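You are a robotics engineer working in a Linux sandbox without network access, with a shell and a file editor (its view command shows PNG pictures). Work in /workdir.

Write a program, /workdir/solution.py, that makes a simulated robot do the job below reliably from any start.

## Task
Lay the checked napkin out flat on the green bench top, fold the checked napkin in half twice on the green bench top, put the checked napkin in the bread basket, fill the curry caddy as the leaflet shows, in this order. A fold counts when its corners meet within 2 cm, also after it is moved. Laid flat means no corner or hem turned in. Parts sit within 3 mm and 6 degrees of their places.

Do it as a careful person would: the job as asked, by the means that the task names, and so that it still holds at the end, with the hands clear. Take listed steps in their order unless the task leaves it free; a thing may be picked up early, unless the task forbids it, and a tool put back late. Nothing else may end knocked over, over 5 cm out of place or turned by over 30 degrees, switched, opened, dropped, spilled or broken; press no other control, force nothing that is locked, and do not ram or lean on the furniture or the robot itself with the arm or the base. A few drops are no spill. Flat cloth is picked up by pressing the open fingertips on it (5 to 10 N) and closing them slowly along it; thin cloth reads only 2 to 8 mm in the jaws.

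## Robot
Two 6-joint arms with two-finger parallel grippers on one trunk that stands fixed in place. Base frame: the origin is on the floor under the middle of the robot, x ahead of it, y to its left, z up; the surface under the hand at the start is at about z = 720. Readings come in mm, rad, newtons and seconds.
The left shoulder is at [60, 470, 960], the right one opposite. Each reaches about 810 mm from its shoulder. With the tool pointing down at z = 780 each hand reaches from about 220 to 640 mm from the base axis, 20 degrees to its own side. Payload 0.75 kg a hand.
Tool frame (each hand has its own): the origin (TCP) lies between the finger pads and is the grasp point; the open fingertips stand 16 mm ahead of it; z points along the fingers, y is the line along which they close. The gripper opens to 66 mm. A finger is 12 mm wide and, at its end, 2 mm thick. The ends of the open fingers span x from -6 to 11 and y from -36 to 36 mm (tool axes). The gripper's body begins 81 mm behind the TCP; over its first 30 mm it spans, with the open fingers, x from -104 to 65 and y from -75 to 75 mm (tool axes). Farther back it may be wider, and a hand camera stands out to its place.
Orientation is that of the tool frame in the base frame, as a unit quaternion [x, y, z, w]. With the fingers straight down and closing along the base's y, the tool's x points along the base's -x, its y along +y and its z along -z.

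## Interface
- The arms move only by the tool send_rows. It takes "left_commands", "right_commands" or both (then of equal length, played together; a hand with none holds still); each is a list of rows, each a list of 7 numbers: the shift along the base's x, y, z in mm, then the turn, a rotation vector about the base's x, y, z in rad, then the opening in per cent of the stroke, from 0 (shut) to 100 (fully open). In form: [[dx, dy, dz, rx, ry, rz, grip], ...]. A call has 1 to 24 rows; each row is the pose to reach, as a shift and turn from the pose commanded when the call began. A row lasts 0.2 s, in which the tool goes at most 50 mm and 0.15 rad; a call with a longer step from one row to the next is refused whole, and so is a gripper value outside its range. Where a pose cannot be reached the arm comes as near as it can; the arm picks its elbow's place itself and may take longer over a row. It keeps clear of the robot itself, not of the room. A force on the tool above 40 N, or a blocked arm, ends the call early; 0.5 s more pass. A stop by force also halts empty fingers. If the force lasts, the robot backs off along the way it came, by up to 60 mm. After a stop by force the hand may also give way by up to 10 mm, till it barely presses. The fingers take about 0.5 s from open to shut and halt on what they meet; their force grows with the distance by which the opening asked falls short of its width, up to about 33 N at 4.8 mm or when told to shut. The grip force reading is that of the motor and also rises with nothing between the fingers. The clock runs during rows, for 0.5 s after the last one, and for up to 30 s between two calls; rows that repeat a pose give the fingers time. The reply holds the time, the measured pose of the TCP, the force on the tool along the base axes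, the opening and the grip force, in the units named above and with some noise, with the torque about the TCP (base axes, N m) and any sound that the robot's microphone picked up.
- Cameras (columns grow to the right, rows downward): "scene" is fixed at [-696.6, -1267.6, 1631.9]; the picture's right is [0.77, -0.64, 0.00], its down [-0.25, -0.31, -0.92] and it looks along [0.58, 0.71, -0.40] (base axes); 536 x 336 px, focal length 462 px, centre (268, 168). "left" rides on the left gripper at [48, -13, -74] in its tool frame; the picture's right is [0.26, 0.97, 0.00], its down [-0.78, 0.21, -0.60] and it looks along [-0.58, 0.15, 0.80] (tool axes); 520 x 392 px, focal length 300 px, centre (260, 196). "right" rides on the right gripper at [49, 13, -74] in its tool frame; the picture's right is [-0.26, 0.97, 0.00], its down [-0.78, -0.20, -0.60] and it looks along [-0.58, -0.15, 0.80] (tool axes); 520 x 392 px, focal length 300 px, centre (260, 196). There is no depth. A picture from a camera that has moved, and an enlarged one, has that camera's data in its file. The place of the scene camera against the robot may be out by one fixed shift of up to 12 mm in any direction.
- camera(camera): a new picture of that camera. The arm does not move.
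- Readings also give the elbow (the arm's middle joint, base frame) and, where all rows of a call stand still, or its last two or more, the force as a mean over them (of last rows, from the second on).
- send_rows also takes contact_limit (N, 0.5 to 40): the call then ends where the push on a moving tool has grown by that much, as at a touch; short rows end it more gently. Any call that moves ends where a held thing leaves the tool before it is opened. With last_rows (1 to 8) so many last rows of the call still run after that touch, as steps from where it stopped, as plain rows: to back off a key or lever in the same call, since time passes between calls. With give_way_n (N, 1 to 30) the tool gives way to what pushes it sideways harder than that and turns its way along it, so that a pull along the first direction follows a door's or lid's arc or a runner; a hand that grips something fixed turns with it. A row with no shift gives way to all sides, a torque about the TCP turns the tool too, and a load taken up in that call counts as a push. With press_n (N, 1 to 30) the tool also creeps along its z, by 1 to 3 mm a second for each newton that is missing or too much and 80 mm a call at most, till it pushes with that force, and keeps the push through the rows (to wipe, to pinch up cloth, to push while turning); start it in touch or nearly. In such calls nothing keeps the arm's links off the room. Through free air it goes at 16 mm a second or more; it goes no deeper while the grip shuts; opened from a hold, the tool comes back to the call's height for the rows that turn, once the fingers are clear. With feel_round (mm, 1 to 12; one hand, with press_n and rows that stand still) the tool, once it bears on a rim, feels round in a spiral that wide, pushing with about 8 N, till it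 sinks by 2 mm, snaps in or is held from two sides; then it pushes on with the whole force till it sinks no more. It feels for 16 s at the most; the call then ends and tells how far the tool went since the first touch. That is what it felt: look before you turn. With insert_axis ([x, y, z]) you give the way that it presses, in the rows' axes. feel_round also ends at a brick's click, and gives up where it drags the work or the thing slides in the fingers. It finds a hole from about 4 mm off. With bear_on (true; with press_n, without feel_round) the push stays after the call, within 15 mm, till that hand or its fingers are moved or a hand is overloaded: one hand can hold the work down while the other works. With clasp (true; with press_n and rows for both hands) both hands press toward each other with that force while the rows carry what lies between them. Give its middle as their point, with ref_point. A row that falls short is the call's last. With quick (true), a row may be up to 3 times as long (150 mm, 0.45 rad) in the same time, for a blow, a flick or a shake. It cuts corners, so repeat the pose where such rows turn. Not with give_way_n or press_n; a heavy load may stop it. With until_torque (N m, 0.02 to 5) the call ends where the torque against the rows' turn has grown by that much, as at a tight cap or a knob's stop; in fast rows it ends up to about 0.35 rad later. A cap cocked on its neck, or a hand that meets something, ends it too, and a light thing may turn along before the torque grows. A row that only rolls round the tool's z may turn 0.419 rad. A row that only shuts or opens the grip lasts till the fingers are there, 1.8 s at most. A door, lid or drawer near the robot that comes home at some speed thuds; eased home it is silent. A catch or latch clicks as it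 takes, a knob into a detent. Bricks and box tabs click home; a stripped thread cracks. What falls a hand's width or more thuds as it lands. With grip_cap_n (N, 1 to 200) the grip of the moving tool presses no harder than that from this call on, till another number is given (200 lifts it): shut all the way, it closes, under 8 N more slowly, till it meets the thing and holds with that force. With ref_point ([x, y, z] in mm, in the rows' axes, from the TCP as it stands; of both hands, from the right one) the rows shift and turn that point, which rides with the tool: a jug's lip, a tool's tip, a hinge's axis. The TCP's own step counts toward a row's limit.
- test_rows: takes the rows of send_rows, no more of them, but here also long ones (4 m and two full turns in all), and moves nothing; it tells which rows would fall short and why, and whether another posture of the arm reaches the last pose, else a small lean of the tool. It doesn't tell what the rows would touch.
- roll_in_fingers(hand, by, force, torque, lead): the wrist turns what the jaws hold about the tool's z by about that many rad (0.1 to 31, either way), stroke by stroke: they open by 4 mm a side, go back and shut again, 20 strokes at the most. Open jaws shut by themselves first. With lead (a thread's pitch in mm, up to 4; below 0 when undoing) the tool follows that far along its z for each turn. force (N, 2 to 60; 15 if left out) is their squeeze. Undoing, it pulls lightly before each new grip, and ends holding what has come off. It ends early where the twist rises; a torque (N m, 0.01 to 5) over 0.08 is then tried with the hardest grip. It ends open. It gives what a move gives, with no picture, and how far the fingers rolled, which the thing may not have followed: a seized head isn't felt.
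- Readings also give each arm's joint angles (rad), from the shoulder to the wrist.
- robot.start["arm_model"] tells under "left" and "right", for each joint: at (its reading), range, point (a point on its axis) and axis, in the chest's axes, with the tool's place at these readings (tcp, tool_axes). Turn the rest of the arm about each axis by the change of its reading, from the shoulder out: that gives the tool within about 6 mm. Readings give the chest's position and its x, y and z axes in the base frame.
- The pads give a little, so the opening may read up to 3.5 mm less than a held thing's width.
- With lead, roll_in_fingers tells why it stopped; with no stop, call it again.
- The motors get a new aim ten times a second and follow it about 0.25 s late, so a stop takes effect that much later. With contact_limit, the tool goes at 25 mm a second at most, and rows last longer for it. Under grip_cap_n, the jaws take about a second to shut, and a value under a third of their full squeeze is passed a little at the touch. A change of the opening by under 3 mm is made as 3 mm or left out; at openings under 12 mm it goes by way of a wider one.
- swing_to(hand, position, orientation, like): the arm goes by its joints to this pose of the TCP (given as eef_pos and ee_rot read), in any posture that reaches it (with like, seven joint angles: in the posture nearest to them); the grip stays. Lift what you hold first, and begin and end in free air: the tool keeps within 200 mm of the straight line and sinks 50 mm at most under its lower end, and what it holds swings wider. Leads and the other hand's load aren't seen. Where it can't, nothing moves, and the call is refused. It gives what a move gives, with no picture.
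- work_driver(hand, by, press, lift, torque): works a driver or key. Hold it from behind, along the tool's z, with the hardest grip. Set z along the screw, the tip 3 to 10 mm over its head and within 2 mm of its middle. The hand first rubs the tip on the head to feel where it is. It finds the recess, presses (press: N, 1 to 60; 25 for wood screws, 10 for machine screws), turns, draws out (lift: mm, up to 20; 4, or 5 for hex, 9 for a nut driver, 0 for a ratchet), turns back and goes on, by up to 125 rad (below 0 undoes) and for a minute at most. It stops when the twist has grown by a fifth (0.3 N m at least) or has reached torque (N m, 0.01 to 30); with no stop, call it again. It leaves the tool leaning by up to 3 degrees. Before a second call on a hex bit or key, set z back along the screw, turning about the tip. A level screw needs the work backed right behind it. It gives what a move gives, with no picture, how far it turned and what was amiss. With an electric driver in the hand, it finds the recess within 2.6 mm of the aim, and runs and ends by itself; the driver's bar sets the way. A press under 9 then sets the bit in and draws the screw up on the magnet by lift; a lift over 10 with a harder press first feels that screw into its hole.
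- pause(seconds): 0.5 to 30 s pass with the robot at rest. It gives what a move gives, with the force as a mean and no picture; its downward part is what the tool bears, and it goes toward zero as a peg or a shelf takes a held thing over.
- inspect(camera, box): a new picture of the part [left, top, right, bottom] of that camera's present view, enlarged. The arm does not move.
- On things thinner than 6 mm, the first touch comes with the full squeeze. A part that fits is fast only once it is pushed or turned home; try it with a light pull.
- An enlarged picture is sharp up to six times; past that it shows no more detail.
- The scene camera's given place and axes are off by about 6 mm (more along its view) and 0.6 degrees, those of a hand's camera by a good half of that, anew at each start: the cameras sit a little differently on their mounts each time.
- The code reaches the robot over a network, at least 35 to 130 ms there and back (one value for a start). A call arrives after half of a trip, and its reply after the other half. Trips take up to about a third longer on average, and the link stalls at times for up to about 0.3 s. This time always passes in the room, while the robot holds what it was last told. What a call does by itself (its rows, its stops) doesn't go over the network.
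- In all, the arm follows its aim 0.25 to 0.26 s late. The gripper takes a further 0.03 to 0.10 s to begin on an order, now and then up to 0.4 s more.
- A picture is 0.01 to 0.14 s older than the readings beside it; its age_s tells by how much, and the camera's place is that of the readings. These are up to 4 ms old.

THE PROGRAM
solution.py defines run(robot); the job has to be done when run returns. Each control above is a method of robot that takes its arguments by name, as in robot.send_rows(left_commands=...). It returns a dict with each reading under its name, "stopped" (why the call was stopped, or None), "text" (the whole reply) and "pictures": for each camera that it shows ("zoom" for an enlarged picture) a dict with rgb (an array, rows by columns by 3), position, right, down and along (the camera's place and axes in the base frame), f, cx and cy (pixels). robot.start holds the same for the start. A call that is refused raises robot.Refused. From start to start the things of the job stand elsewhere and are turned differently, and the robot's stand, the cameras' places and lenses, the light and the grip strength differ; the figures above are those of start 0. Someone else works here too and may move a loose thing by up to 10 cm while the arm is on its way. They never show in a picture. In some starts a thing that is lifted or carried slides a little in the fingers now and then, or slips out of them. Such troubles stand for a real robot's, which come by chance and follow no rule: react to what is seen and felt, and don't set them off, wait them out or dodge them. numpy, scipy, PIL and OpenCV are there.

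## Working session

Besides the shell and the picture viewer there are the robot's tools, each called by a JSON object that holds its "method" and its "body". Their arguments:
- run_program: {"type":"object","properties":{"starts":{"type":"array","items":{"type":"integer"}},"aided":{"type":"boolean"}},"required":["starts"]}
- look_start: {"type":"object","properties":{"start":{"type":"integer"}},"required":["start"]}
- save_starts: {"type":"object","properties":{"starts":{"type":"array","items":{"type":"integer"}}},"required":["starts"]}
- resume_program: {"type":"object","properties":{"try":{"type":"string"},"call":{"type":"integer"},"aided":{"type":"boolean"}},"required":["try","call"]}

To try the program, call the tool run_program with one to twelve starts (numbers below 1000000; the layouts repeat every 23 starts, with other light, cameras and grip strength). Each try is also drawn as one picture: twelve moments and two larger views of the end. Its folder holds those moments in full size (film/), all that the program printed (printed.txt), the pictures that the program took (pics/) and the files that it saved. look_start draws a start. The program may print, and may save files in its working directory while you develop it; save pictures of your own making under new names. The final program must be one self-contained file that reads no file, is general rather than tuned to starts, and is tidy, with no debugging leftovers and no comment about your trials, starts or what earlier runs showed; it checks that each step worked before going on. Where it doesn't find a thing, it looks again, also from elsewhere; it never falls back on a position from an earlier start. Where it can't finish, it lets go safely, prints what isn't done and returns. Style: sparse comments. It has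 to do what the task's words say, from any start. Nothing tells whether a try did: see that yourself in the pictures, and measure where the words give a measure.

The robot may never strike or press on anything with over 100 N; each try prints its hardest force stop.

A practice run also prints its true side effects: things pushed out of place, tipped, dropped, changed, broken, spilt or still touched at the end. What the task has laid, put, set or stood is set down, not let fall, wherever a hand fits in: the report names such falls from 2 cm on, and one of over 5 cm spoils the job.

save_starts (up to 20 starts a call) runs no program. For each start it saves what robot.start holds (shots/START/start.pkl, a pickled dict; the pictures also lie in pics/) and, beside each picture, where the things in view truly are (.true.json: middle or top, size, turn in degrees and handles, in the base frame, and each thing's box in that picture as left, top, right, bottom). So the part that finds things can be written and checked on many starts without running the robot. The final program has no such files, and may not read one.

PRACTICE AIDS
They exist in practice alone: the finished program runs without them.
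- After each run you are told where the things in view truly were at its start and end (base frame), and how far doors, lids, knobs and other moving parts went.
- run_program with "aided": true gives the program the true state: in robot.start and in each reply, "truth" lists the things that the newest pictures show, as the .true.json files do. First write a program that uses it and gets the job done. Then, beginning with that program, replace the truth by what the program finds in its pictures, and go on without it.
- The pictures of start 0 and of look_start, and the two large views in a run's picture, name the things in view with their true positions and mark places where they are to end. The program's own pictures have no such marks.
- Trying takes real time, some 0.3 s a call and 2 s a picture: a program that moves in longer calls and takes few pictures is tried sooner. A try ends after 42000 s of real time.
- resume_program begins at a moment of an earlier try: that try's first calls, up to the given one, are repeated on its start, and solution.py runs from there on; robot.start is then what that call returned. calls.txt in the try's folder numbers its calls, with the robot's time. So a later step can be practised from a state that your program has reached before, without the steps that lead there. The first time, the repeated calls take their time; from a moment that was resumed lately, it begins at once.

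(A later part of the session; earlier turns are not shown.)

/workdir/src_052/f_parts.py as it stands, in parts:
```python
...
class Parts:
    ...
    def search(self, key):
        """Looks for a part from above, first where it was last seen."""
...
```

{"method": "run_program", "body": {"starts": [23,24,25,27,28,29,31,32,35,36,41,44], "aided": true}}

```text
start 23: the program ran to its end; ended at 776 s after 591 calls; force stops 0; side effects: none; picture: runs/053_start23/film.png
truly, at the start (base frame, mm): checked napkin middle [293.0, 69.0, 738.0], its own corners [[197.0, 65.0, 731.0], [293.0, 20.0, 721.0], [413.0, 67.0, 728.0], [273.0, 223.0, 743.0]], 27% lying open; green bench top top [490.0, 63.0, 720.0], turned -90.0 degrees; roti basket top [432.0, -257.0, 724.0], turned -83.0 degrees; curry caddy middle [389.0, 420.0, 732.0], turned -93.0 degrees; yellow dhal pot middle [288.0, 315.0, 741.0], turned 100.0 degrees; yellow pot lid middle [296.0, 229.0, 732.0], turned 45.0 degrees; red curry pot middle [213.0, 424.0, 741.0], turned 161.0 degrees; red pot lid middle [287.0, 406.0, 732.0], turned 92.0 degrees; green chutney pot middle [504.0, 396.0, 741.0], turned 67.0 degrees; green pot lid middle [288.0, 542.0, 732.0], turned -163.0 degrees; bread basket middle [432.0, -257.0, 737.0], turned -83.0 degrees; leaflet middle [673.0, 330.0, 853.0], turned -97.0 degrees
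truly, at the end (base frame, mm): checked napkin middle [422.0, -348.0, 728.0], its own corners [[344.0, -268.0, 725.0], [347.0, -271.0, 727.0], [345.0, -264.0, 728.0], [351.0, -272.0, 725.0]], 25% lying open; green bench top top [490.0, 63.0, 720.0], turned -90.0 degrees; roti basket top [427.0, -328.0, 724.0], turned -91.0 degrees; curry caddy middle [386.0, 417.0, 732.0], turned -96.0 degrees; yellow dhal pot middle [394.0, 489.0, 753.0], turned 141.0 degrees; yellow pot lid middle [472.0, 315.0, 732.0], turned 36.0 degrees; red curry pot middle [387.0, 416.0, 753.0], turned 133.0 degrees; red pot lid middle [287.0, 406.0, 732.0], turned 92.0 degrees; green chutney pot middle [284.0, 314.0, 741.0], turned 154.0 degrees; green pot lid middle [288.0, 542.0, 732.0], turned -163.0 degrees; bread basket middle [427.0, -328.0, 737.0], turned -91.0 degrees; leaflet middle [683.0, 332.0, 853.0], turned -94.0 degrees
EXCEPTION

start 24: the program ran to its end; ended at 952 s after 740 calls; force stops 0; side effects: none; picture: runs/053_start24/film.png
truly, at the start (base frame, mm): checked napkin middle [491.0, 12.0, 736.0], its own corners [[390.0, 54.0, 721.0], [454.0, -44.0, 721.0], [602.0, -44.0, 721.0], [570.0, 167.0, 721.0]], 35% lying open; green bench top top [590.0, 63.0, 720.0], turned -90.0 degrees; roti basket top [425.0, -248.0, 724.0], turned -69.0 degrees; curry caddy middle [535.0, 383.0, 732.0], turned -82.0 degrees; yellow dhal pot middle [399.0, 363.0, 741.0], turned -122.0 degrees; yellow pot lid middle [291.0, 274.0, 732.0], turned 116.0 degrees; red curry pot middle [423.0, 189.0, 741.0], turned -35.0 degrees; red pot lid middle [280.0, 496.0, 732.0], turned 16.0 degrees; green chutney pot middle [371.0, 466.0, 741.0], turned -122.0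 degrees; green pot lid middle [310.0, 367.0, 732.0], turned -85.0 degrees; bread basket middle [425.0, -248.0, 737.0], turned -69.0 degrees; leaflet middle [763.0, 271.0, 853.0], turned -95.0 degrees
truly, at the end (base frame, mm): checked napkin middle [418.0, 19.0, 721.0], its own corners [[252.0, -140.0, 724.0], [248.0, 185.0, 721.0], [579.0, 185.0, 721.0], [585.0, -141.0, 721.0]], 98% lying open; green bench top top [590.0, 63.0, 720.0], turned -90.0 degrees; roti basket top [422.0, -310.0, 724.0], turned -90.0 degrees; curry caddy middle [540.0, 380.0, 732.0], turned -83.0 degrees; yellow dhal pot middle [533.0, 451.0, 753.0], turned -106.0 degrees; yellow pot lid middle [533.0, 451.0, 780.0], turned 132.0 degrees; red curry pot middle [540.0, 380.0, 753.0], turned -42.0 degrees; red pot lid middle [540.0, 379.0, 780.0], turned -1.0 degrees; green chutney pot middle [548.0, 308.0, 753.0], turned -162.0 degrees; green pot lid middle [548.0, 308.0, 780.0], turned -79.0 degrees; bread basket middle [422.0, -310.0, 737.0], turned -90.0 degrees; leaflet middle [763.0, 271.0, 853.0], turned -95.0 degrees

start 25: the program ran to its end; ended at 424 s after 322 calls; force stops 0; side effects: none; picture: runs/053_start25/film.png
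truly, at the start (base frame, mm): checked napkin middle [413.0, 53.0, 741.0], its own corners [[310.0, 75.0, 721.0], [386.0, 5.0, 720.0], [525.0, 5.0, 721.0], [408.0, 103.0, 734.0]], 21% lying open; green bench top top [540.0, 113.0, 720.0], turned -90.0 degrees; roti basket top [484.0, -252.0, 724.0], turned -122.0 degrees; curry caddy middle [513.0, 512.0, 732.0], turned -1.0 degrees; yellow dhal pot middle [266.0, 585.0, 741.0], turned 102.0 degrees; yellow pot lid middle [543.0, 352.0, 732.0], turned -40.0 degrees; red curry pot middle [372.0, 245.0, 741.0], turned -47.0 degrees; red pot lid middle [266.0, 352.0, 732.0], turned 79.0 degrees; green chutney pot middle [330.0, 497.0, 741.0], turned 140.0 degrees; green pot lid middle [243.0, 464.0, 732.0], turned -87.0 degrees; bread basket middle [484.0, -252.0, 737.0], turned -122.0 degrees; leaflet middle [771.0, 406.0, 853.0], turned -89.0 degrees
truly, at the end (base frame, mm): checked napkin middle [423.0, -300.0, 728.0], its own corners [[356.0, -217.0, 725.0], [348.0, -211.0, 725.0], [345.0, -217.0, 730.0], [343.0, -232.0, 725.0]], 26% lying open; green bench top top [540.0, 113.0, 720.0], turned -90.0 degrees; roti basket top [425.0, -279.0, 724.0], turned -91.0 degrees; curry caddy middle [513.0, 512.0, 732.0], turned -1.0 degrees; yellow dhal pot middle [266.0, 585.0, 741.0], turned 102.0 degrees; yellow pot lid middle [543.0, 352.0, 732.0], turned -40.0 degrees; red curry pot middle [335.0, 295.0, 741.0], turned -44.0 degrees; red pot lid middle [266.0, 352.0, 732.0], turned 79.0 degrees; green chutney pot middle [330.0, 497.0, 741.0], turned 140.0 degrees; green pot lid middle [243.0, 464.0, 732.0], turned -87.0 degrees; bread basket middle [425.0, -279.0, 737.0], turned -91.0 degrees; desk fan speed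 dial middle [539.0, -762.0, 897.0], turned to 0.0 degrees (shut 0.0, open 120.0)
truly, parts that move: desk fan speed dial turns from 0 (shut) to 120 (open) degrees: 0 at the start, 0 to 0 on the way, 0 at the end
EXCEPTION

start 27: the program ran to its end; ended at 674 s after 494 calls; force stops 0; side effects: none; picture: runs/053_start27/film.png
truly, at the start (base frame, mm): checked napkin middle [442.0, 44.0, 740.0], its own corners [[331.0, 49.0, 721.0], [405.0, -35.0, 721.0], [536.0, -22.0, 721.0], [422.0, 104.0, 722.0]], 22% lying open; green bench top top [590.0, 63.0, 720.0], turned -90.0 degrees; roti basket top [416.0, -272.0, 724.0], turned -80.0 degrees; curry caddy middle [546.0, 392.0, 732.0], turned 112.0 degrees; yellow dhal pot middle [361.0, 393.0, 741.0], turned 100.0 degrees; yellow pot lid middle [291.0, 159.0, 732.0], turned -17.0 degrees; red curry pot middle [381.0, 294.0, 741.0], turned -109.0 degrees; red pot lid middle [379.0, 591.0, 732.0], turned -169.0 degrees; green chutney pot middle [367.0, 511.0, 741.0], turned 15.0 degrees; green pot lid middle [284.0, 303.0, 732.0], turned 18.0 degrees; bread basket middle [416.0, -272.0, 737.0], turned -80.0 degrees; leaflet middle [745.0, 408.0, 853.0], turned -92.0 degrees
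truly, at the end (base frame, mm): checked napkin middle [415.0, -326.0, 728.0], its own corners [[330.0, -247.0, 725.0], [334.0, -247.0, 727.0], [341.0, -243.0, 727.0], [349.0, -248.0, 736.0]], 25% lying open; green bench top top [590.0, 63.0, 720.0], turned -90.0 degrees; roti basket top [417.0, -308.0, 724.0], turned -90.0 degrees; curry caddy middle [548.0, 390.0, 732.0], turned 112.0 degrees; yellow dhal pot middle [575.0, 324.0, 753.0], turned 142.0 degrees; yellow pot lid middle [575.0, 323.0, 780.0], turned -36.0 degrees; red curry pot middle [548.0, 390.0, 753.0], turned -135.0 degrees; red pot lid middle [548.0, 390.0, 780.0], turned -153.0 degrees; green chutney pot middle [521.0, 457.0, 753.0], turned -39.0 degrees; green pot lid middle [520.0, 456.0, 780.0], turned 63.0 degrees; bread basket middle [417.0, -308.0, 737.0], turned -90.0 degrees; leaflet middle [745.0, 408.0, 853.0], turned -92.0 degrees

start 28: the program ran to its end; ended at 652 s after 449 calls; force stops 0; side effects: none; picture: runs/053_start28/film.png
truly, at the start (base frame, mm): checked napkin middle [328.0, 62.0, 741.0], its own corners [[236.0, 118.0, 721.0], [254.0, -22.0, 721.0], [392.0, -21.0, 721.0], [351.0, 188.0, 721.0]], 29% lying open; green bench top top [490.0, 63.0, 720.0], turned -90.0 degrees; roti basket top [413.0, -223.0, 724.0], turned -81.0 degrees; curry caddy middle [385.0, 378.0, 732.0], turned -90.0 degrees; yellow dhal pot middle [275.0, 241.0, 741.0], turned -90.0 degrees; yellow pot lid middle [217.0, 379.0, 732.0], turned -152.0 degrees; red curry pot middle [475.0, 339.0, 741.0], turned -140.0 degrees; red pot lid middle [254.0, 577.0, 732.0], turned 66.0 degrees; green chutney pot middle [354.0, 545.0, 741.0], turned 106.0 degrees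; green pot lid middle [239.0, 472.0, 732.0], turned 26.0 degrees; bread basket middle [413.0, -223.0, 737.0], turned -81.0 degrees; leaflet middle [690.0, 278.0, 853.0], turned -90.0 degrees
truly, at the end (base frame, mm): checked napkin middle [413.0, -323.0, 728.0], its own corners [[328.0, -248.0, 725.0], [348.0, -239.0, 725.0], [324.0, -245.0, 726.0], [333.0, -245.0, 725.0]], 26% lying open; green bench top top [490.0, 63.0, 720.0], turned -90.0 degrees; roti basket top [413.0, -301.0, 724.0], turned -89.0 degrees; curry caddy middle [385.0, 378.0, 732.0], turned -91.0 degrees; yellow dhal pot middle [387.0, 450.0, 753.0], turned -49.0 degrees; yellow pot lid middle [217.0, 379.0, 732.0], turned -152.0 degrees; red curry pot middle [385.0, 379.0, 753.0], turned -174.0 degrees; red pot lid middle [254.0, 577.0, 732.0], turned 66.0 degrees; green chutney pot middle [294.0, 485.0, 741.0], turned 105.0 degrees; green pot lid middle [239.0, 472.0, 732.0], turned 26.0 degrees; bread basket middle [413.0, -301.0, 737.0], turned -89.0 degrees; leaflet middle [690.0, 278.0, 853.0], turned -90.0 degrees
EXCEPTION

start 29: the program ran to its end; ended at 602 s after 477 calls; force stops 0; side effects: none; picture: runs/053_start29/film.png
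truly, at the start (base frame, mm): checked napkin middle [426.0, 68.0, 740.0], its own corners [[345.0, 138.0, 731.0], [345.0, 9.0, 721.0], [443.0, -32.0, 721.0], [492.0, 137.0, 751.0]], 28% lying open; roti basket top [441.0, -190.0, 724.0], turned -71.0 degrees; curry caddy middle [492.0, 439.0, 732.0], turned 102.0 degrees; yellow dhal pot middle [384.0, 479.0, 741.0], turned 71.0 degrees; yellow pot lid middle [308.0, 367.0, 732.0], turned 1.0 degrees; red curry pot middle [348.0, 224.0, 741.0], turned -92.0 degrees; red pot lid middle [268.0, 437.0, 732.0], turned -4.0 degrees; green chutney pot middle [382.0, 617.0, 741.0], turned 94.0 degrees; green pot lid middle [235.0, 537.0, 732.0], turned 2.0 degrees; bread basket middle [441.0, -190.0, 737.0], turned -71.0 degrees; leaflet middle [715.0, 391.0, 853.0], turned -96.0 degrees
truly, at the end (base frame, mm): checked napkin middle [426.0, -304.0, 728.0], its own corners [[340.0, -233.0, 727.0], [355.0, -226.0, 725.0], [342.0, -228.0, 725.0], [343.0, -228.0, 726.0]], 25% lying open; green bench top top [540.0, 113.0, 720.0], turned -90.0 degrees; roti basket top [427.0, -282.0, 724.0], turned -89.0 degrees; curry caddy middle [492.0, 439.0, 732.0], turned 102.0 degrees; yellow dhal pot middle [314.0, 453.0, 744.0], turned 111.0 degrees; yellow pot lid middle [308.0, 367.0, 732.0], turned 1.0 degrees; red curry pot middle [286.0, 275.0, 741.0], turned -86.0 degrees; red pot lid middle [268.0, 437.0, 732.0], turned -4.0 degrees; green chutney pot middle [382.0, 617.0, 741.0], turned 94.0 degrees; green pot lid middle [235.0, 537.0, 732.0], turned 2.0 degrees; bread basket middle [427.0, -282.0, 737.0], turned -89.0 degrees; leaflet middle [715.0, 391.0, 853.0], turned -96.0 degrees
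EXCEPTION

start 31: the program ran to its end; ended at 664 s after 567 calls; force stops 0; side effects: none; picture: runs/053_start31/film.png
truly, at the start (base frame, mm): checked napkin middle [462.0, 58.0, 739.0], its own corners [[354.0, 78.0, 721.0], [396.0, -33.0, 725.0], [544.0, -14.0, 721.0], [531.0, 199.0, 721.0]], 28% lying open; green bench top top [590.0, 63.0, 720.0], turned -90.0 degrees; roti basket top [385.0, -232.0, 724.0], turned -89.0 degrees; curry caddy middle [571.0, 323.0, 732.0], turned 23.0 degrees; yellow dhal pot middle [394.0, 492.0, 741.0], turned 61.0 degrees; yellow pot lid middle [327.0, 208.0, 732.0], turned -109.0 degrees; red curry pot middle [409.0, 266.0, 741.0], turned -93.0 degrees; red pot lid middle [306.0, 451.0, 732.0], turned 118.0 degrees; green chutney pot middle [590.0, 476.0, 741.0], turned -163.0 degrees; green pot lid middle [320.0, 309.0, 732.0], turned 76.0 degrees; bread basket middle [385.0, -232.0, 737.0], turned -89.0 degrees
truly, at the end (base frame, mm): checked napkin middle [373.0, -327.0, 729.0], its own corners [[287.0, -261.0, 726.0], [287.0, -261.0, 725.0], [286.0, -255.0, 727.0], [289.0, -254.0, 727.0]], 25% lying open; green bench top top [590.0, 63.0, 720.0], turned -90.0 degrees; roti basket top [388.0, -307.0, 724.0], turned -90.0 degrees; curry caddy middle [572.0, 322.0, 732.0], turned 23.0 degrees; yellow dhal pot middle [506.0, 294.0, 753.0], turned 42.0 degrees; yellow pot lid middle [506.0, 293.0, 780.0], turned -88.0 degrees; red curry pot middle [573.0, 322.0, 753.0], turned -78.0 degrees; red pot lid middle [572.0, 322.0, 780.0], turned 107.0 degrees; green chutney pot middle [638.0, 350.0, 753.0], turned -175.0 degrees; green pot lid middle [638.0, 351.0, 780.0], turned 93.0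 degrees; bread basket middle [388.0, -307.0, 737.0], turned -90.0 degrees

start 32: the program ran to its end; ended at 804 s after 611 calls; force stops 0; side effects: none; picture: runs/053_start32/film.png
truly, at the start (base frame, mm): checked napkin middle [428.0, 55.0, 740.0], its own corners [[346.0, 93.0, 721.0], [414.0, -16.0, 721.0], [519.0, 15.0, 721.0], [438.0, 212.0, 721.0]], 30% lying open; green bench top top [590.0, 63.0, 720.0], turned -90.0 degrees; roti basket top [529.0, -328.0, 724.0], turned -121.0 degrees; curry caddy middle [485.0, 378.0, 732.0], turned -90.0 degrees; yellow dhal pot middle [577.0, 269.0, 741.0], turned -45.0 degrees; yellow pot lid middle [379.0, 166.0, 732.0], turned -133.0 degrees; red curry pot middle [393.0, 257.0, 741.0], turned -94.0 degrees; red pot lid middle [309.0, 306.0, 732.0], turned -131.0 degrees; green chutney pot middle [381.0, 406.0, 741.0], turned 83.0 degrees; green pot lid middle [342.0, 556.0, 732.0], turned 64.0 degrees
truly, at the end (base frame, mm): checked napkin middle [350.0, 57.0, 734.0], its own corners [[549.0, 112.0, 729.0], [233.0, 139.0, 724.0], [287.0, -3.0, 721.0], [282.0, 80.0, 721.0]], 32% lying open; green bench top top [590.0, 63.0, 720.0], turned -90.0 degrees; roti basket top [422.0, -332.0, 724.0], turned -91.0 degrees; curry caddy middle [486.0, 377.0, 732.0], turned -90.0 degrees; yellow dhal pot middle [487.0, 449.0, 753.0], turned -38.0 degrees; yellow pot lid middle [487.0, 449.0, 780.0], turned -114.0 degrees; red curry pot middle [486.0, 376.0, 753.0], turned -108.0 degrees; red pot lid middle [486.0, 377.0, 780.0], turned -134.0 degrees; green chutney pot middle [486.0, 306.0, 753.0], turned 42.0 degrees; green pot lid middle [485.0, 305.0, 780.0], turned 93.0 degrees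; bread basket middle [422.0, -332.0, 737.0], turned -91.0 degrees; leaflet middle [743.0, 388.0, 853.0], turned -95.0 degrees

start 35: the program ran to its end; ended at 1078 s after 854 calls; force stops 0; side effects: none; picture: runs/053_start35/film.png
truly, at the start (base frame, mm): checked napkin middle [421.0, 56.0, 740.0], its own corners [[348.0, 100.0, 726.0], [387.0, -1.0, 721.0], [498.0, -22.0, 721.0], [523.0, 176.0, 721.0]], 25% lying open; green bench top top [540.0, 113.0, 720.0], turned -90.0 degrees; roti basket top [380.0, -258.0, 724.0], turned -84.0 degrees; curry caddy middle [527.0, 399.0, 732.0], turned -78.0 degrees; yellow dhal pot middle [440.0, 594.0, 741.0], turned -74.0 degrees; yellow pot lid middle [252.0, 349.0, 732.0], turned -94.0 degrees; red curry pot middle [335.0, 311.0, 741.0], turned 34.0 degrees; red pot lid middle [415.0, 510.0, 732.0], turned -71.0 degrees; green chutney pot middle [263.0, 616.0, 741.0], turned 125.0 degrees; green pot lid middle [353.0, 393.0, 732.0], turned 0.0 degrees; bread basket middle [380.0, -258.0, 737.0], turned -84.0 degrees; leaflet middle [723.0, 375.0, 853.0], turned -86.0 degrees
truly, at the end (base frame, mm): checked napkin middle [356.0, -62.0, 734.0], its own corners [[265.0, -37.0, 721.0], [280.0, -23.0, 721.0], [235.0, -65.0, 724.0], [268.0, -32.0, 721.0]], 23% lying open; green bench top top [540.0, 113.0, 720.0], turned -90.0 degrees; roti basket top [376.0, -277.0, 724.0], turned -91.0 degrees; curry caddy middle [526.0, 398.0, 732.0], turned -78.0 degrees; yellow dhal pot middle [511.0, 468.0, 753.0], turned -5.0 degrees; yellow pot lid middle [511.0, 468.0, 780.0], turned -108.0 degrees; red curry pot middle [526.0, 398.0, 753.0], turned 30.0 degrees; red pot lid middle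 [526.0, 398.0, 780.0], turned -97.0 degrees; green chutney pot middle [541.0, 327.0, 753.0], turned 106.0 degrees; green pot lid middle [541.0, 327.0, 780.0], turned -2.0 degrees; bread basket middle [376.0, -277.0, 737.0], turned -91.0 degrees; leaflet middle [723.0, 375.0, 853.0], turned -86.0 degrees
truly, parts that move: desk fan speed dial turns from 0 (shut) to 120 (open) degrees: 0 at the start, 0 to 0 on the way, 0 at the end

start 36: the program ran to its end; ended at 843 s after 678 calls; force stops 0; side effects: none; picture: runs/053_start36/film.png
truly, at the start (base frame, mm): checked napkin middle [422.0, 36.0, 740.0], its own corners [[348.0, 83.0, 722.0], [378.0, -24.0, 721.0], [513.0, -48.0, 722.0], [448.0, 93.0, 726.0]], 20% lying open; green bench top top [590.0, 63.0, 720.0], turned -90.0 degrees; roti basket top [504.0, -293.0, 724.0], turned -102.0 degrees; curry caddy middle [586.0, 457.0, 732.0], turned 27.0 degrees; yellow dhal pot middle [406.0, 404.0, 741.0], turned -88.0 degrees; yellow pot lid middle [315.0, 218.0, 732.0], turned -21.0 degrees; red curry pot middle [422.0, 227.0, 741.0], turned -62.0 degrees; red pot lid middle [524.0, 291.0, 732.0], turned -27.0 degrees; green chutney pot middle [360.0, 493.0, 741.0], turned 77.0 degrees; green pot lid middle [307.0, 370.0, 732.0], turned -111.0 degrees; leaflet middle [814.0, 359.0, 853.0], turned -90.0 degrees
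truly, at the end (base frame, mm): checked napkin middle [476.0, 9.0, 722.0], its own corners [[584.0, -154.0, 722.0], [335.0, -154.0, 721.0], [315.0, 171.0, 721.0], [582.0, 179.0, 722.0]], 80% lying open; green bench top top [590.0, 63.0, 720.0], turned -90.0 degrees; roti basket top [424.0, -323.0, 724.0], turned -95.0 degrees; curry caddy middle [587.0, 455.0, 732.0], turned 28.0 degrees; yellow dhal pot middle [524.0, 421.0, 753.0], turned -84.0 degrees; yellow pot lid middle [523.0, 422.0, 780.0], turned 21.0 degrees; red curry pot middle [588.0, 456.0, 753.0], turned -31.0 degrees; red pot lid middle [587.0, 456.0, 780.0], turned -8.0 degrees; green chutney pot middle [650.0, 489.0, 753.0], turned 94.0 degrees; green pot lid middle [649.0, 489.0, 780.0], turned 1.0 degrees; bread basket middle [424.0, -323.0, 737.0], turned -95.0 degrees

start 41: the program ran to its end; ended at 856 s after 672 calls; force stops 0; side effects: none; picture: runs/053_start41/film.png
truly, at the start (base frame, mm): checked napkin middle [492.0, 141.0, 740.0], its own corners [[403.0, 131.0, 728.0], [498.0, 75.0, 721.0], [591.0, 96.0, 721.0], [465.0, 304.0, 721.0]], 30% lying open; green bench top top [590.0, 163.0, 720.0], turned -90.0 degrees; roti basket top [410.0, -184.0, 724.0], turned -91.0 degrees; curry caddy middle [586.0, 487.0, 732.0], turned 136.0 degrees; yellow dhal pot middle [415.0, 505.0, 741.0], turned -100.0 degrees; yellow pot lid middle [340.0, 276.0, 732.0], turned -6.0 degrees; red curry pot middle [293.0, 561.0, 741.0], turned -33.0 degrees; red pot lid middle [419.0, 431.0, 732.0], turned -171.0 degrees; green chutney pot middle [498.0, 666.0, 741.0], turned 74.0 degrees; green pot lid middle [296.0, 387.0, 732.0], turned -121.0 degrees; bread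 basket middle [410.0, -184.0, 737.0], turned -91.0 degrees
truly, at the end (base frame, mm): checked napkin middle [401.0, -230.0, 727.0], its own corners [[324.0, -151.0, 726.0], [329.0, -152.0, 725.0], [318.0, -150.0, 734.0], [320.0, -152.0, 732.0]], 27% lying open; green bench top top [590.0, 163.0, 720.0], turned -90.0 degrees; curry caddy middle [586.0, 488.0, 732.0], turned 136.0 degrees; yellow dhal pot middle [638.0, 437.0, 753.0], turned -155.0 degrees; yellow pot lid middle [638.0, 437.0, 780.0], turned 24.0 degrees; red curry pot middle [586.0, 487.0, 753.0], turned -45.0 degrees; red pot lid middle [586.0, 486.0, 780.0], turned -163.0 degrees; green chutney pot middle [534.0, 538.0, 753.0], turned 161.0 degrees; green pot lid middle [534.0, 538.0, 780.0], turned -95.0 degrees; bread basket middle [404.0, -229.0, 737.0], turned -90.0 degrees; desk fan speed dial middle [589.0, -712.0, 897.0], turned to 0.0 degrees (shut 0.0, open 120.0)
truly, parts that move: desk fan speed dial turns from 0 (shut) to 120 (open) degrees: 0 at the start, 0 to 0 on the way, 0 at the end

start 44: the program ran to its end; ended at 839 s after 639 calls; force stops 0; side effects: none; picture: runs/053_start44/film.png
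truly, at the start (base frame, mm): checked napkin middle [477.0, 106.0, 740.0], its own corners [[397.0, 146.0, 721.0], [435.0, 15.0, 721.0], [547.0, 39.0, 721.0], [539.0, 266.0, 721.0]], 30% lying open; green bench top top [590.0, 113.0, 720.0], turned -90.0 degrees; roti basket top [405.0, -251.0, 724.0], turned -82.0 degrees; curry caddy middle [482.0, 464.0, 732.0], turned -90.0 degrees; yellow dhal pot middle [583.0, 466.0, 741.0], turned 73.0 degrees; yellow pot lid middle [352.0, 455.0, 732.0], turned -13.0 degrees; red curry pot middle [390.0, 240.0, 741.0], turned -107.0 degrees; red pot lid middle [315.0, 572.0, 732.0], turned 141.0 degrees; green chutney pot middle [412.0, 623.0, 741.0], turned 88.0 degrees; green pot lid middle [310.0, 194.0, 732.0], turned 88.0 degrees; bread basket middle [405.0, -251.0, 737.0], turned -82.0 degrees; leaflet middle [755.0, 383.0, 853.0], turned -96.0 degrees
truly, at the end (base frame, mm): checked napkin middle [371.0, -6.0, 729.0], its own corners [[337.0, 62.0, 721.0], [298.0, -120.0, 724.0], [286.0, -154.0, 721.0], [275.0, 156.0, 723.0]], 45% lying open; green bench top top [590.0, 113.0, 720.0], turned -90.0 degrees; roti basket top [408.0, -316.0, 724.0], turned -89.0 degrees; curry caddy middle [482.0, 463.0, 732.0], turned -90.0 degrees; yellow dhal pot middle [482.0, 536.0, 753.0], turned -151.0 degrees; yellow pot lid middle [482.0, 536.0, 780.0], turned 21.0 degrees; red curry pot middle [482.0, 463.0, 753.0], turned -18.0 degrees; red pot lid middle [482.0, 462.0, 780.0], turned 132.0 degrees; green chutney pot middle [482.0, 391.0, 753.0], turned 122.0 degrees; green pot lid middle [482.0, 391.0, 780.0], turned 104.0 degrees; bread basket middle [408.0, -316.0, 737.0], turned -89.0 degrees; leaflet middle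 [755.0, 383.0, 853.0], turned -96.0 degrees
```

```bash
cd /workdir; python3 tools/seq.py 053; cat > tools/f3.py <<'E'
import sys,re,glob
for d in sorted(glob.glob('runs/%s_start*'%sys.argv[1])):
    L=open(d+'/log.txt').read().split('\n'); print('==',d[9:])
    for i,l in enumerate(L):
        if l.startswith('MID half'):
            j=i
            while 'level n' not in L[j] or ' l ' not in L[j]: j-=1
            print(*[re.sub(r'want |got |#\d+|BITE |level |  +','',x) for x in L[j:i] if re.match(r'BITE|BEGUN| *level',x)],re.search(r'mv.*',l)[0])
        if l.startswith(('QUAD hang','QUAD fling')): print('    ',l[5:100])
        if re.match(r' *is_stowed',l): print('    ',[x for x in L[:i] if x.startswith('PAIRS')][-1][6:],[x.split('->')[1] for x in L[:i] if 'find #' in x][-3:])
E
python3 tools/f3.py 053
```

```text
start23 0.27 0.27 0.27 L- SLIP 0.33 L- 0.84 SLIP 0.85 L+ 1.00[b9. c3 -13 z1] <1.9 1.9> FIRS@345 0.52 SECO@361 0.52 <2.7 2.3> D16 SECO@405 0.27 STOW@434 0.26 STOW@453 0.26 STOW@476! IS_S@478! STOWED t=478 END t=776 real 5787
start24 0.34 0.34 L- 0.57 SLIP 0.57 SLIP 0.62 SLIP 0.60 L+ 0.81 L- 0.97[b29 c1 -164 z1] SM 0.96[b40 c1 -191 z1] L- 0.78 L+ 0.97[b13 c0 -54 z10] SM 0.97[b15 c0 -40 z12] L- 0.95[b11 c1 -66 z1] SM 0.96[b14 c1 -45 z1] L+ 0.98[b9. c3 -29 z1] L- Failed napkin the napkin would 1.01[b10 c2 -8 z1] DONE END t=952 real 6965
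start25 0.21 0.21 L- 0.64 L+ 0.75 L- 1.00[b15 c1 -44 z13] SM 0.99[b10 c0 -23 z1] <1.9 1.9> FIRS@280 0.52 SECO@296 0.52 <2.9 2.2> D27 SECO@342 0.27 STOW@372 0.26 STOW@395! IS_S@398! STOWED t=398 END t=424 real 3832
start27 0.22 0.22 L- 0.48 L- 0.53 L+ 1.01[b10 c3 -8 z9] <2.0 2.0> FIRS@277 0.52 SECO@294 0.52 <4.5 2.2> D22 SECO@350 0.27 STOW@368 0.27 STOW@388 0.27 STOW@412! IS_S@415! STOWED t=415 DONE END t=674 real 5122
start28 0.29 0.29 L- 0.50 L+ 0.65 L- 1.02[b10 c1 -22 z12] <1.9 1.8> FIRS@276 0.52 SECO@293 0.52 <2.3 2.0> SECO@346 0.52 <2.3 2.1> SECO@396 0.52 <2.3 2.0> SECO@450 0.52 <2.3 2.2> D24 SECO@503 0.27 STOW@521 0.27 STOW@546! IS_S@548! STOWED t=548 END t=652 real 5904
start29 0.28 0.28 L- 0.35 L+ 0.83 L- 0.86 L- 0.68 L+ 1.02[b15 c1 -45 z20] SM 1.01[b8. c0 -5 z1] <2.0 2.0> FIRS@372 0.51 SECO@388 0.51 <2.2 3.0> SECO@427 0.50 <2.5 3.5> SECO@468 0.51 <2.5 2.8> D20 SECO@510 0.27 STOW@541 0.27 STOW@565! IS_S@567! STOWED t=567 END t=602 real 5456
start31 0.28 0.28 L- 0.68 L+ 0.96[b14 c1 -136 z1] L- 1.01[b27 c1 -106 z1] L- 0.81 L+ 1.02[b16 c1 -39 z22] SM 1.00[b9. c1 -8 z13] <1.8 1.9> FIRS@357 0.52 SECO@373 0.52 <2.6 2.2> D10 SECO@414 0.26 STOW@431 0.26 STOW@455! IS_S@456! STOWED t=456 DONE END t=664 real 5035
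start32 0.30 0.35 0.35 L+ 0.90 L- 0.90 L+ 1.01[b8. c1 -5 z10] <2.0 2.0> FIRS@303 0.52 SECO@320 0.52 <9.8 2.0> SECO@371 0.49 SLIP 0.44 L- 0.49 L+ 0.49 L- 0.51 L+ Failed napkin the napkin would 0.32 DONE END t=804 real 6380
start35 0.24 L- 0.43 L+ 0.70 L- 0.95[b31 c1 -153 z1] SM 0.93 L+ 0.92 L- 0.92 L+ 1.00[b29 c1 -108 z1] SM 0.98[b28 c1 -129 z1] L+ 0.77 L- 0.93 L+ 1.02[b7. c1 -2 z15] <2.0 1.8> FIRS@544 0.51 SECO@560 0.51 <2.0 1.7> SECO@608 0.51 <2.0 2.1> SECO@653 0.51 <1.8 1.7> SECO@699 0.51 <2.3 2.3> D22 SECO@743 0.27 STOW@774 0.27 STOW@793 0.27 STOW@816! IS_S@832 0.28 L- Failed napkin the napkin would 0.22 DONE END t=1078 real 9086
start36 0.21 0.21 L- 0.28 SLIP 0.28 L- 0.43 SLIP 0.41 SLIP 0.41 L+ 0.62 L- 0.95[b34 c1 -165 z1] SM 0.90 L- 0.89 L+ 1.00[b34 c1 -133 z1] SM 1.00[b39 c1 -120 z1] L+ Failed napkin the napkin would 0.82 DONE END t=843 real 7114
start41 0.30 L+ 0.34 SLIP 0.33 L+ 0.45 L- 0.39 L+ 0.48 L- 0.79 L- 0.98[b23 c1 -95 z21] L- 0.81 L+ 1.02[b18 c3 -51 z1] SM 0.99[b11 c1 -15 z1] <1.8 1.8> FIRS@499 0.52 SECO@516 0.52 <2.4 2.0> SECO@578 0.51 <2.4 2.6> D19 SECO@618 0.27 STOW@649 0.27 STOW@672! IS_S@690! STOWED t=690 DONE END t=856 real 7262
start44 0.30 0.30 L- 0.61 SLIP 0.63 L- SLIP 0.27 L- 0.51 L- 0.64 L+ 0.97[b14 c2 -116 z10] L- 0.94 L+ 1.00[b9. c0 -19 z1] <1.8 1.8> FIRS@562 0.52 SECO@578 0.52 <2.2 3.2> SECO@630 0.49 L- Failed napkin the napkin would 0.46 DONE END t=839 real 7215
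== start23
n 3 l -0.10 BEGUN mv [-1.0. -0. -1.] n 2 r -0.03 n 4 l 4.9 8.9 o2.7 | r 5.0 5.5 o2.3 |  mv [-16.  23.  22. -14.] #299
     hang       len [-12   1  20  -9] lat [-2  0 -5  7] z [46 46 46 50] D 32 #303
     fling      len [ 1  1  6 -8] lat [-3  0 -2  5] z [1 2 4 1] D 16 #309
     toppled [ 344 -268    5] d[ 3 -3  2] 5 | [ 345 -264    8] d[ 6 -8 -3] 10 | D [4, 4, 5, 7, 8, 10] [' [ 418.9 -323.1    1.5]', ' [ 418.8 -323.2    1.5]', ' [ 418.9 -323.1    1.5]']
== start24
== start25
n 2 l -0.04 BEGUN mv [-1.2.0. -1.] n 1 r 0.12 n 3 l 4.9 6.7 o2.9 | r 5.0 5.5 o2.2 |  mv [-11.  26.  27. -11.] #247
     hang       len [ -8   7  33 -33] lat [ -1  -3 -10  14] z [49 41 50 51] D 70 #251
     fling      len [  4   9   4 -17] lat [ 9  1 -3 -7] z [1 1 9 1] D 27 #257
     toppled [ 356 -217    5] d[-8  6  0] 10 | [ 345 -217   10] d[ -2 -15  -5] 16 | D [8, 10, 12, 15, 19, 21] [' [ 426.1 -271.3    1.6]', ' [ 426.9 -273.1    1.6]', ' [ 426.7 -273.2    1.6]']
== start27
n 3 l 0.04 BEGUN mv [-1. -1.1.0.] n 1 r 0.18 n 5 l 4.9 10.7 o4.5 | r 5.0 8.8 o2.2 |  mv [-13. -11.  25.  26.] #236
     hang       len [-22   1   7  15] lat [ 0 -4 -5  9] z [47 43 41 50] D 38 #240
     fling      len [-2  1  4 -3] lat [-9 -4  3 10] z [ 1  3  3 12] D 22 #246
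     toppled [ 330 -247    5] d[4 0 2] 4 | [ 341 -243    7] d[ 8 -5  9] 13 | D [4, 8, 11, 13, 17, 21] [' [ 416.4 -308.4    1.6]', ' [ 416.1 -308.5    1.6]', ' [ 416.4 -308.5    1.6]']
== start28
n 1 l 0.12 BEGUN mv [-0.1. -1. -0.] n 0 r 0.06 n 5 l 5.0 7.8 o2.3 | r 5.0 6.6 o2.0 |  mv [-12.  16.  21. -13.] #226
n 4 l 0.04 BEGUN mv [0. 1. 0. 0.] n 0 r 0.14 n 5 l 5.0 5.5 o2.3 | r 5.0 6.9 o2.1 |  mv [-14.  14.  19. -14.] #264
n 2 l -0.19 BEGUN mv [0. 1. 0. 0.] n 0 r 0.16 n 5 l 5.0 6.1 o2.3 | r 5.0 5.8 o2.0 |  mv [ -9.  18.  20. -11.] #300
n 4 l 0.17 BEGUN mv [-0.1. -1. -1.] n 0 r 0.07 n 3 l 5.1 5.1 o2.3 | r 5.0 4.6 o2.2 |  mv [ -9.  20.  23. -12.] #336
     hang       len [  1  -8  20 -13] lat [-10  13  -3  -1] z [56 49 50 50] D 32 #340
     fling      len [-7  7  5 -5] lat [-7 13 -7  1] z [1 1 1 1] D 24 #346
     toppled [ 328 -248    5] d[5 3 0] 6 | [ 348 -239    5] d[-24  -6   1] 25 | D [5, 5, 9, 16, 21, 24] [' [ 412.4 -305.4   -0. ]', ' [ 412.5 -305.1   -0. ]', ' [ 412.6 -305.6   -0. ]']
== start29
n 1 l 0.15 BEGUN mv [-0. -3. -1.1.] n 0 r 0.03 n 3 l 5.0 6.6 o2.2 | r 5.0 5.1 o3.0 |  mv [ 24. -16. -13.  26.] #319
n 0 l 0.15 BEGUN mv [ 0. -0.0.1.] n 1 r 0.18 n 3 l 4.9 4.5 o2.5 | r 5.0 6.0 o3.5 |  mv [ 20. -11. -13.  21.] #352
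n 2 l -0.16 BEGUN mv [ 1. -3. -2.1.] n 0 r 0.15 n 5 l 5.0 5.9 o2.5 | r 5.0 7.4 o2.8 |  mv [ 21. -14. -11.  22.] #388
     hang       len [ 26 -20 -13   7] lat [-4 12 -5 -3] z [46 51 39 39] D 48 #392
     fling      len [-2 -6  5  3] lat [-8 12 -2 -3] z [2 1 1 1] D 20 #398
     toppled [ 340 -233    7] d[15  7 -2] 17 | [ 342 -228    5] d[1 0 1] 1 | D [1, 5, 5, 12, 13, 16] [' [ 428.5 -283.8    1.6]', ' [ 428.5 -284.4    1.6]', ' [ 427.  -285.     1.6]']
== start31
n 2 l -0.14 BEGUN mv [-2. -1. -0. -0.] n 0 r 0.03 n 4 l 4.8 5.1 o2.6 | r 5.0 7.8 o2.2 |  mv [-17. -17.  23.  20.] #325
     hang       len [  9 -29  10  10] lat [-4  2 -1  2] z [50 54 46 46] D 40 #329
     fling      len [-3 -5  5  3] lat [-3 -1  1  3] z [1 1 3 2] D 10 #335
     toppled [ 287 -261    6] d[ 0  0 -1] 1 | [ 286 -255    7] d[3 1 0] 3 | D [1, 3, 6, 6, 7, 7] [' [ 394.3 -304.9    1.6]', ' [ 393.7 -304.7    1.6]', ' [ 393.9 -304.5    1.6]']
== start32
n 3 l 0.08 BEGUN mv [-1. -2. -1. -1.] n 0 r 0.08 n 4 l 4.9 9.0 o9.8 | r 5.0 6.8 o2.0 |  mv [ 19. -14. -12.  13.] #272
== start35
n 2 l -0.10 BEGUN mv [-2. -1. -1. -0.] n 1 r 0.06 n 5 l 5.0 8.2 o2.0 | r 5.0 7.6 o1.7 |  mv [-14. -14.  23.  19.] #470
n 1 l 0.14 BEGUN mv [-1. -0. -0. -0.] n 0 r 0.08 n 3 l 4.9 6.5 o2.0 | r 5.0 5.9 o2.1 |  mv [-16. -14.  18.  17.] #503
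n 5 l 0.18 BEGUN mv [-1. -1. -0. -0.] n 0 r 0.07 n 5 l 5.0 7.1 o1.8 | r 5.0 5.6 o1.7 |  mv [-10. -10.  21.  18.] #542
n 4 l -0.02 BEGUN mv [-1. -0. -1.0.] n 0 r 0.12 n 5 l 4.6 4.2 o2.3 | r 5.0 6.7 o2.3 |  mv [-13. -12.  21.  21.] #580
     hang       len [-18 -25  25  18] lat [ 4 -1 -8  4] z [44 54 49 44] D 50 #584
     fling      len [ 3 -7  0  5] lat [  6   1 -15   8] z [1 1 2 1] D 22 #590
     toppled [ 297 -224    6] d[1 1 0] 1 | [ 295 -221    5] d[-22  -7   0] 23 | D [1, 3, 3, 23, 24, 25] [' [ 379.3 -274.    -0. ]', ' [ 379.2 -273.9   -0. ]', ' [ 379.5 -274.    -0. ]']
== start36
== start41
n 2 l 0.03 BEGUN mv [-2. -2. -0. -1.] n 1 r -0.03 n 4 l 5.0 6.3 o2.4 | r 5.0 6.2 o2.0 |  mv [-15. -23.  26.  18.] #415
n 2 l -0.11 BEGUN mv [-1. -1. -1.0.] n 0 r -0.08 n 3 l 5.0 5.9 o2.4 | r 5.0 6.6 o2.6 |  mv [-13. -12.  15.  15.] #449
     hang       len [-16 -13  17  11] lat [  3  10 -15   1] z [37 48 46 37] D 39 #453
     fling      len [ 1 -4  0  3] lat [  3   8 -10  -1] z [2 1 6 7] D 19 #459
     toppled [ 327 -187    6] d[ 4  0 -1] 4 | [ 321 -184   13] d[ 1 -3 -2] 4 | D [3, 4, 7, 9, 10, 13] [' [ 409.7 -224.2    1.6]', ' [ 410.1 -224.7    1.6]', ' [ 409.9 -225.     1.6]']
== start44
n 3 l -0.15 BEGUN mv [-0. -2. -2. -1.] n 1 r 0.13 n 3 l 5.0 8.7 o2.2 | r 5.0 7.3 o3.2 |  mv [ 18. -30. -34.  24.] #455
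```

```bash
cd /workdir; for s in 23 25 28 29; do echo "== $s"; tail -n 30 runs/053_start$s/log.txt | cut -c1-220; done
```

```text
== 23
   set_down #544-549 t=719 ((pot green) [276.5 319.6 737.6] M) -> True
  park #543-549 t=719 ((pot green) 0 [  0.6  -0.  -24.4]) -> True
  find_caddy #549-552 t=722 () -> None
  pick #552-560 t=730 ((pot green) (0 0.12 -0.12 0.24 -0.24 0.36 -0.36 0.48)) -> (0 [ -0.7   0.  -24.6])
  aim #560-562 t=732 ((pot green) (ring green) 0 [ -0.7   0.  -24.6]) -> ([373.6 349.1 773.1] M [374.6 348.9 748.9])
   ! call 569 t=754.4 seat.set_down ['the left tool went since the first touch: [-3.0, 3.3, -6.6]']
  set_down #562-571 t=757 ((pot green) [374.6 348.9 748.9] M 12.00) -> True
  sits #571-572 t=757 ((pot green) [373.6 349.1 773.1]) -> False
  pick #572-582 t=765 ((pot green) (0 0.12 -0.12 0.24 -0.24 0.36 -0.36 0.48)) -> (0 [  0.6  -0.  -24.8])
   set_down #583-588 t=773 ((pot green) [276.5 319.7 737.2] M) -> True
  park #582-588 t=773 ((pot green) 0 [  0.6  -0.  -24.8]) -> True
  find_caddy #588-591 t=776 () -> None
 seat #455-591 t=776 ((pot green)) -> EXC
Traceback (most recent call last):
  File "solution.py", line 2031, in run
    try: body(rig)
         ~~~~^^^^^
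  File "solution.py", line 2115, in body
    rig.home(['right']); parts.fill_caddy(); rig.home(); print('DONE')
                         ~~~~~~~~~~~~~~~~^^
  File "solution.py", line 1254, in fill_caddy
    self.seat(key)
    ~~~~~~~~~^^^^^
  File "solution.py", line 1996, in w
    try: r=f(self,*a,**k); return r
           ~^^^^^^^^^^^^^
  File "solution.py", line 1250, in seat
    raise Failed("the %s %s does not sit in its place" % key[::-1])
<run_path>.Failed: the green pot does not sit in its place
END t=776 real 5787
== 25
  pick #301-322 t=424 ((pot yellow) (0 0.12 -0.12 0.24 -0.24 0.36 -0.36 0.48)) -> EXC
 seat #301-322 t=424 ((pot yellow)) -> EXC
Traceback (most recent call last):
  File "solution.py", line 2031, in run
    try: body(rig)
         ~~~~^^^^^
  File "solution.py", line 2115, in body
    rig.home(['right']); parts.fill_caddy(); rig.home(); print('DONE')
                         ~~~~~~~~~~~~~~~~^^
  File "solution.py", line 1254, in fill_caddy
    self.seat(key)
    ~~~~~~~~~^^^^^
  File "solution.py", line 1996, in w
    try: r=f(self,*a,**k); return r
           ~^^^^^^^^^^^^^
  File "solution.py", line 1239, in seat
    held = self.pick(key, leans)
  File "solution.py", line 1996, in w
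    try: r=f(self,*a,**k); return r
           ~^^^^^^^^^^^^^
  File "solution.py", line 1120, in pick
    self.search(key)
    ~~~~~~~~~~~^^^^^
  File "solution.py", line 1996, in w
    try: r=f(self,*a,**k); return r
           ~^^^^^^^^^^^^^
  File "solution.py", line 1103, in search
    raise Failed("the %s %s was not found" % key[::-1])
<run_path>.Failed: the yellow pot was not found
END t=424 real 3832
== 28
  pick #422-449 t=652 ((pot green) (0 0.12 -0.12 0.24 -0.24 0.36 -0.36 0.48)) -> EXC
 seat #422-449 t=652 ((pot green)) -> EXC
Traceback (most recent call last):
  File "solution.py", line 2031, in run
    try: body(rig)
         ~~~~^^^^^
  File "solution.py", line 2115, in body
    rig.home(['right']); parts.fill_caddy(); rig.home(); print('DONE')
                         ~~~~~~~~~~~~~~~~^^
  File "solution.py", line 1254, in fill_caddy
    self.seat(key)
    ~~~~~~~~~^^^^^
  File "solution.py", line 1996, in w
    try: r=f(self,*a,**k); return r
           ~^^^^^^^^^^^^^
  File "solution.py", line 1239, in seat
    held = self.pick(key, leans)
  File "solution.py", line 1996, in w
    try: r=f(self,*a,**k); return r
           ~^^^^^^^^^^^^^
  File "solution.py", line 1120, in pick
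    self.search(key)
    ~~~~~~~~~~~^^^^^
  File "solution.py", line 1996, in w
    try: r=f(self,*a,**k); return r
           ~^^^^^^^^^^^^^
  File "solution.py", line 1103, in search
    raise Failed("the %s %s was not found" % key[::-1])
<run_path>.Failed: the green pot was not found
END t=652 real 5904
== 29
   search #445-447 t=574 ((pot yellow)) -> None
   ! call 455 t=582.2 seat.pick ['heard: thud', 'stopped in row 4 (left hand): the held thing left the tool; the commanded pose is now the measured one']
   search #458-460 t=587 ((pot yellow)) -> None
   search #462-464 t=590 ((pot yellow)) -> None
   search #466-468 t=594 ((pot yellow)) -> None
   search #472-475 t=600 ((pot yellow)) -> None
  pick #443-477 t=602 ((pot yellow) (0 0.12 -0.12 0.24 -0.24 0.36 -0.36 0.48)) -> EXC
 seat #443-477 t=602 ((pot yellow)) -> EXC
Traceback (most recent call last):
  File "solution.py", line 2031, in run
    try: body(rig)
         ~~~~^^^^^
  File "solution.py", line 2115, in body
    rig.home(['right']); parts.fill_caddy(); rig.home(); print('DONE')
                         ~~~~~~~~~~~~~~~~^^
  File "solution.py", line 1254, in fill_caddy
    self.seat(key)
    ~~~~~~~~~^^^^^
  File "solution.py", line 1996, in w
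    try: r=f(self,*a,**k); return r
           ~^^^^^^^^^^^^^
  File "solution.py", line 1239, in seat
    held = self.pick(key, leans)
  File "solution.py", line 1996, in w
    try: r=f(self,*a,**k); return r
           ~^^^^^^^^^^^^^
  File "solution.py", line 1147, in pick
    raise Failed("the %s %s could not be lifted" % key[::-1])
<run_path>.Failed: the yellow pot could not be lifted
END t=602 real 5456
```

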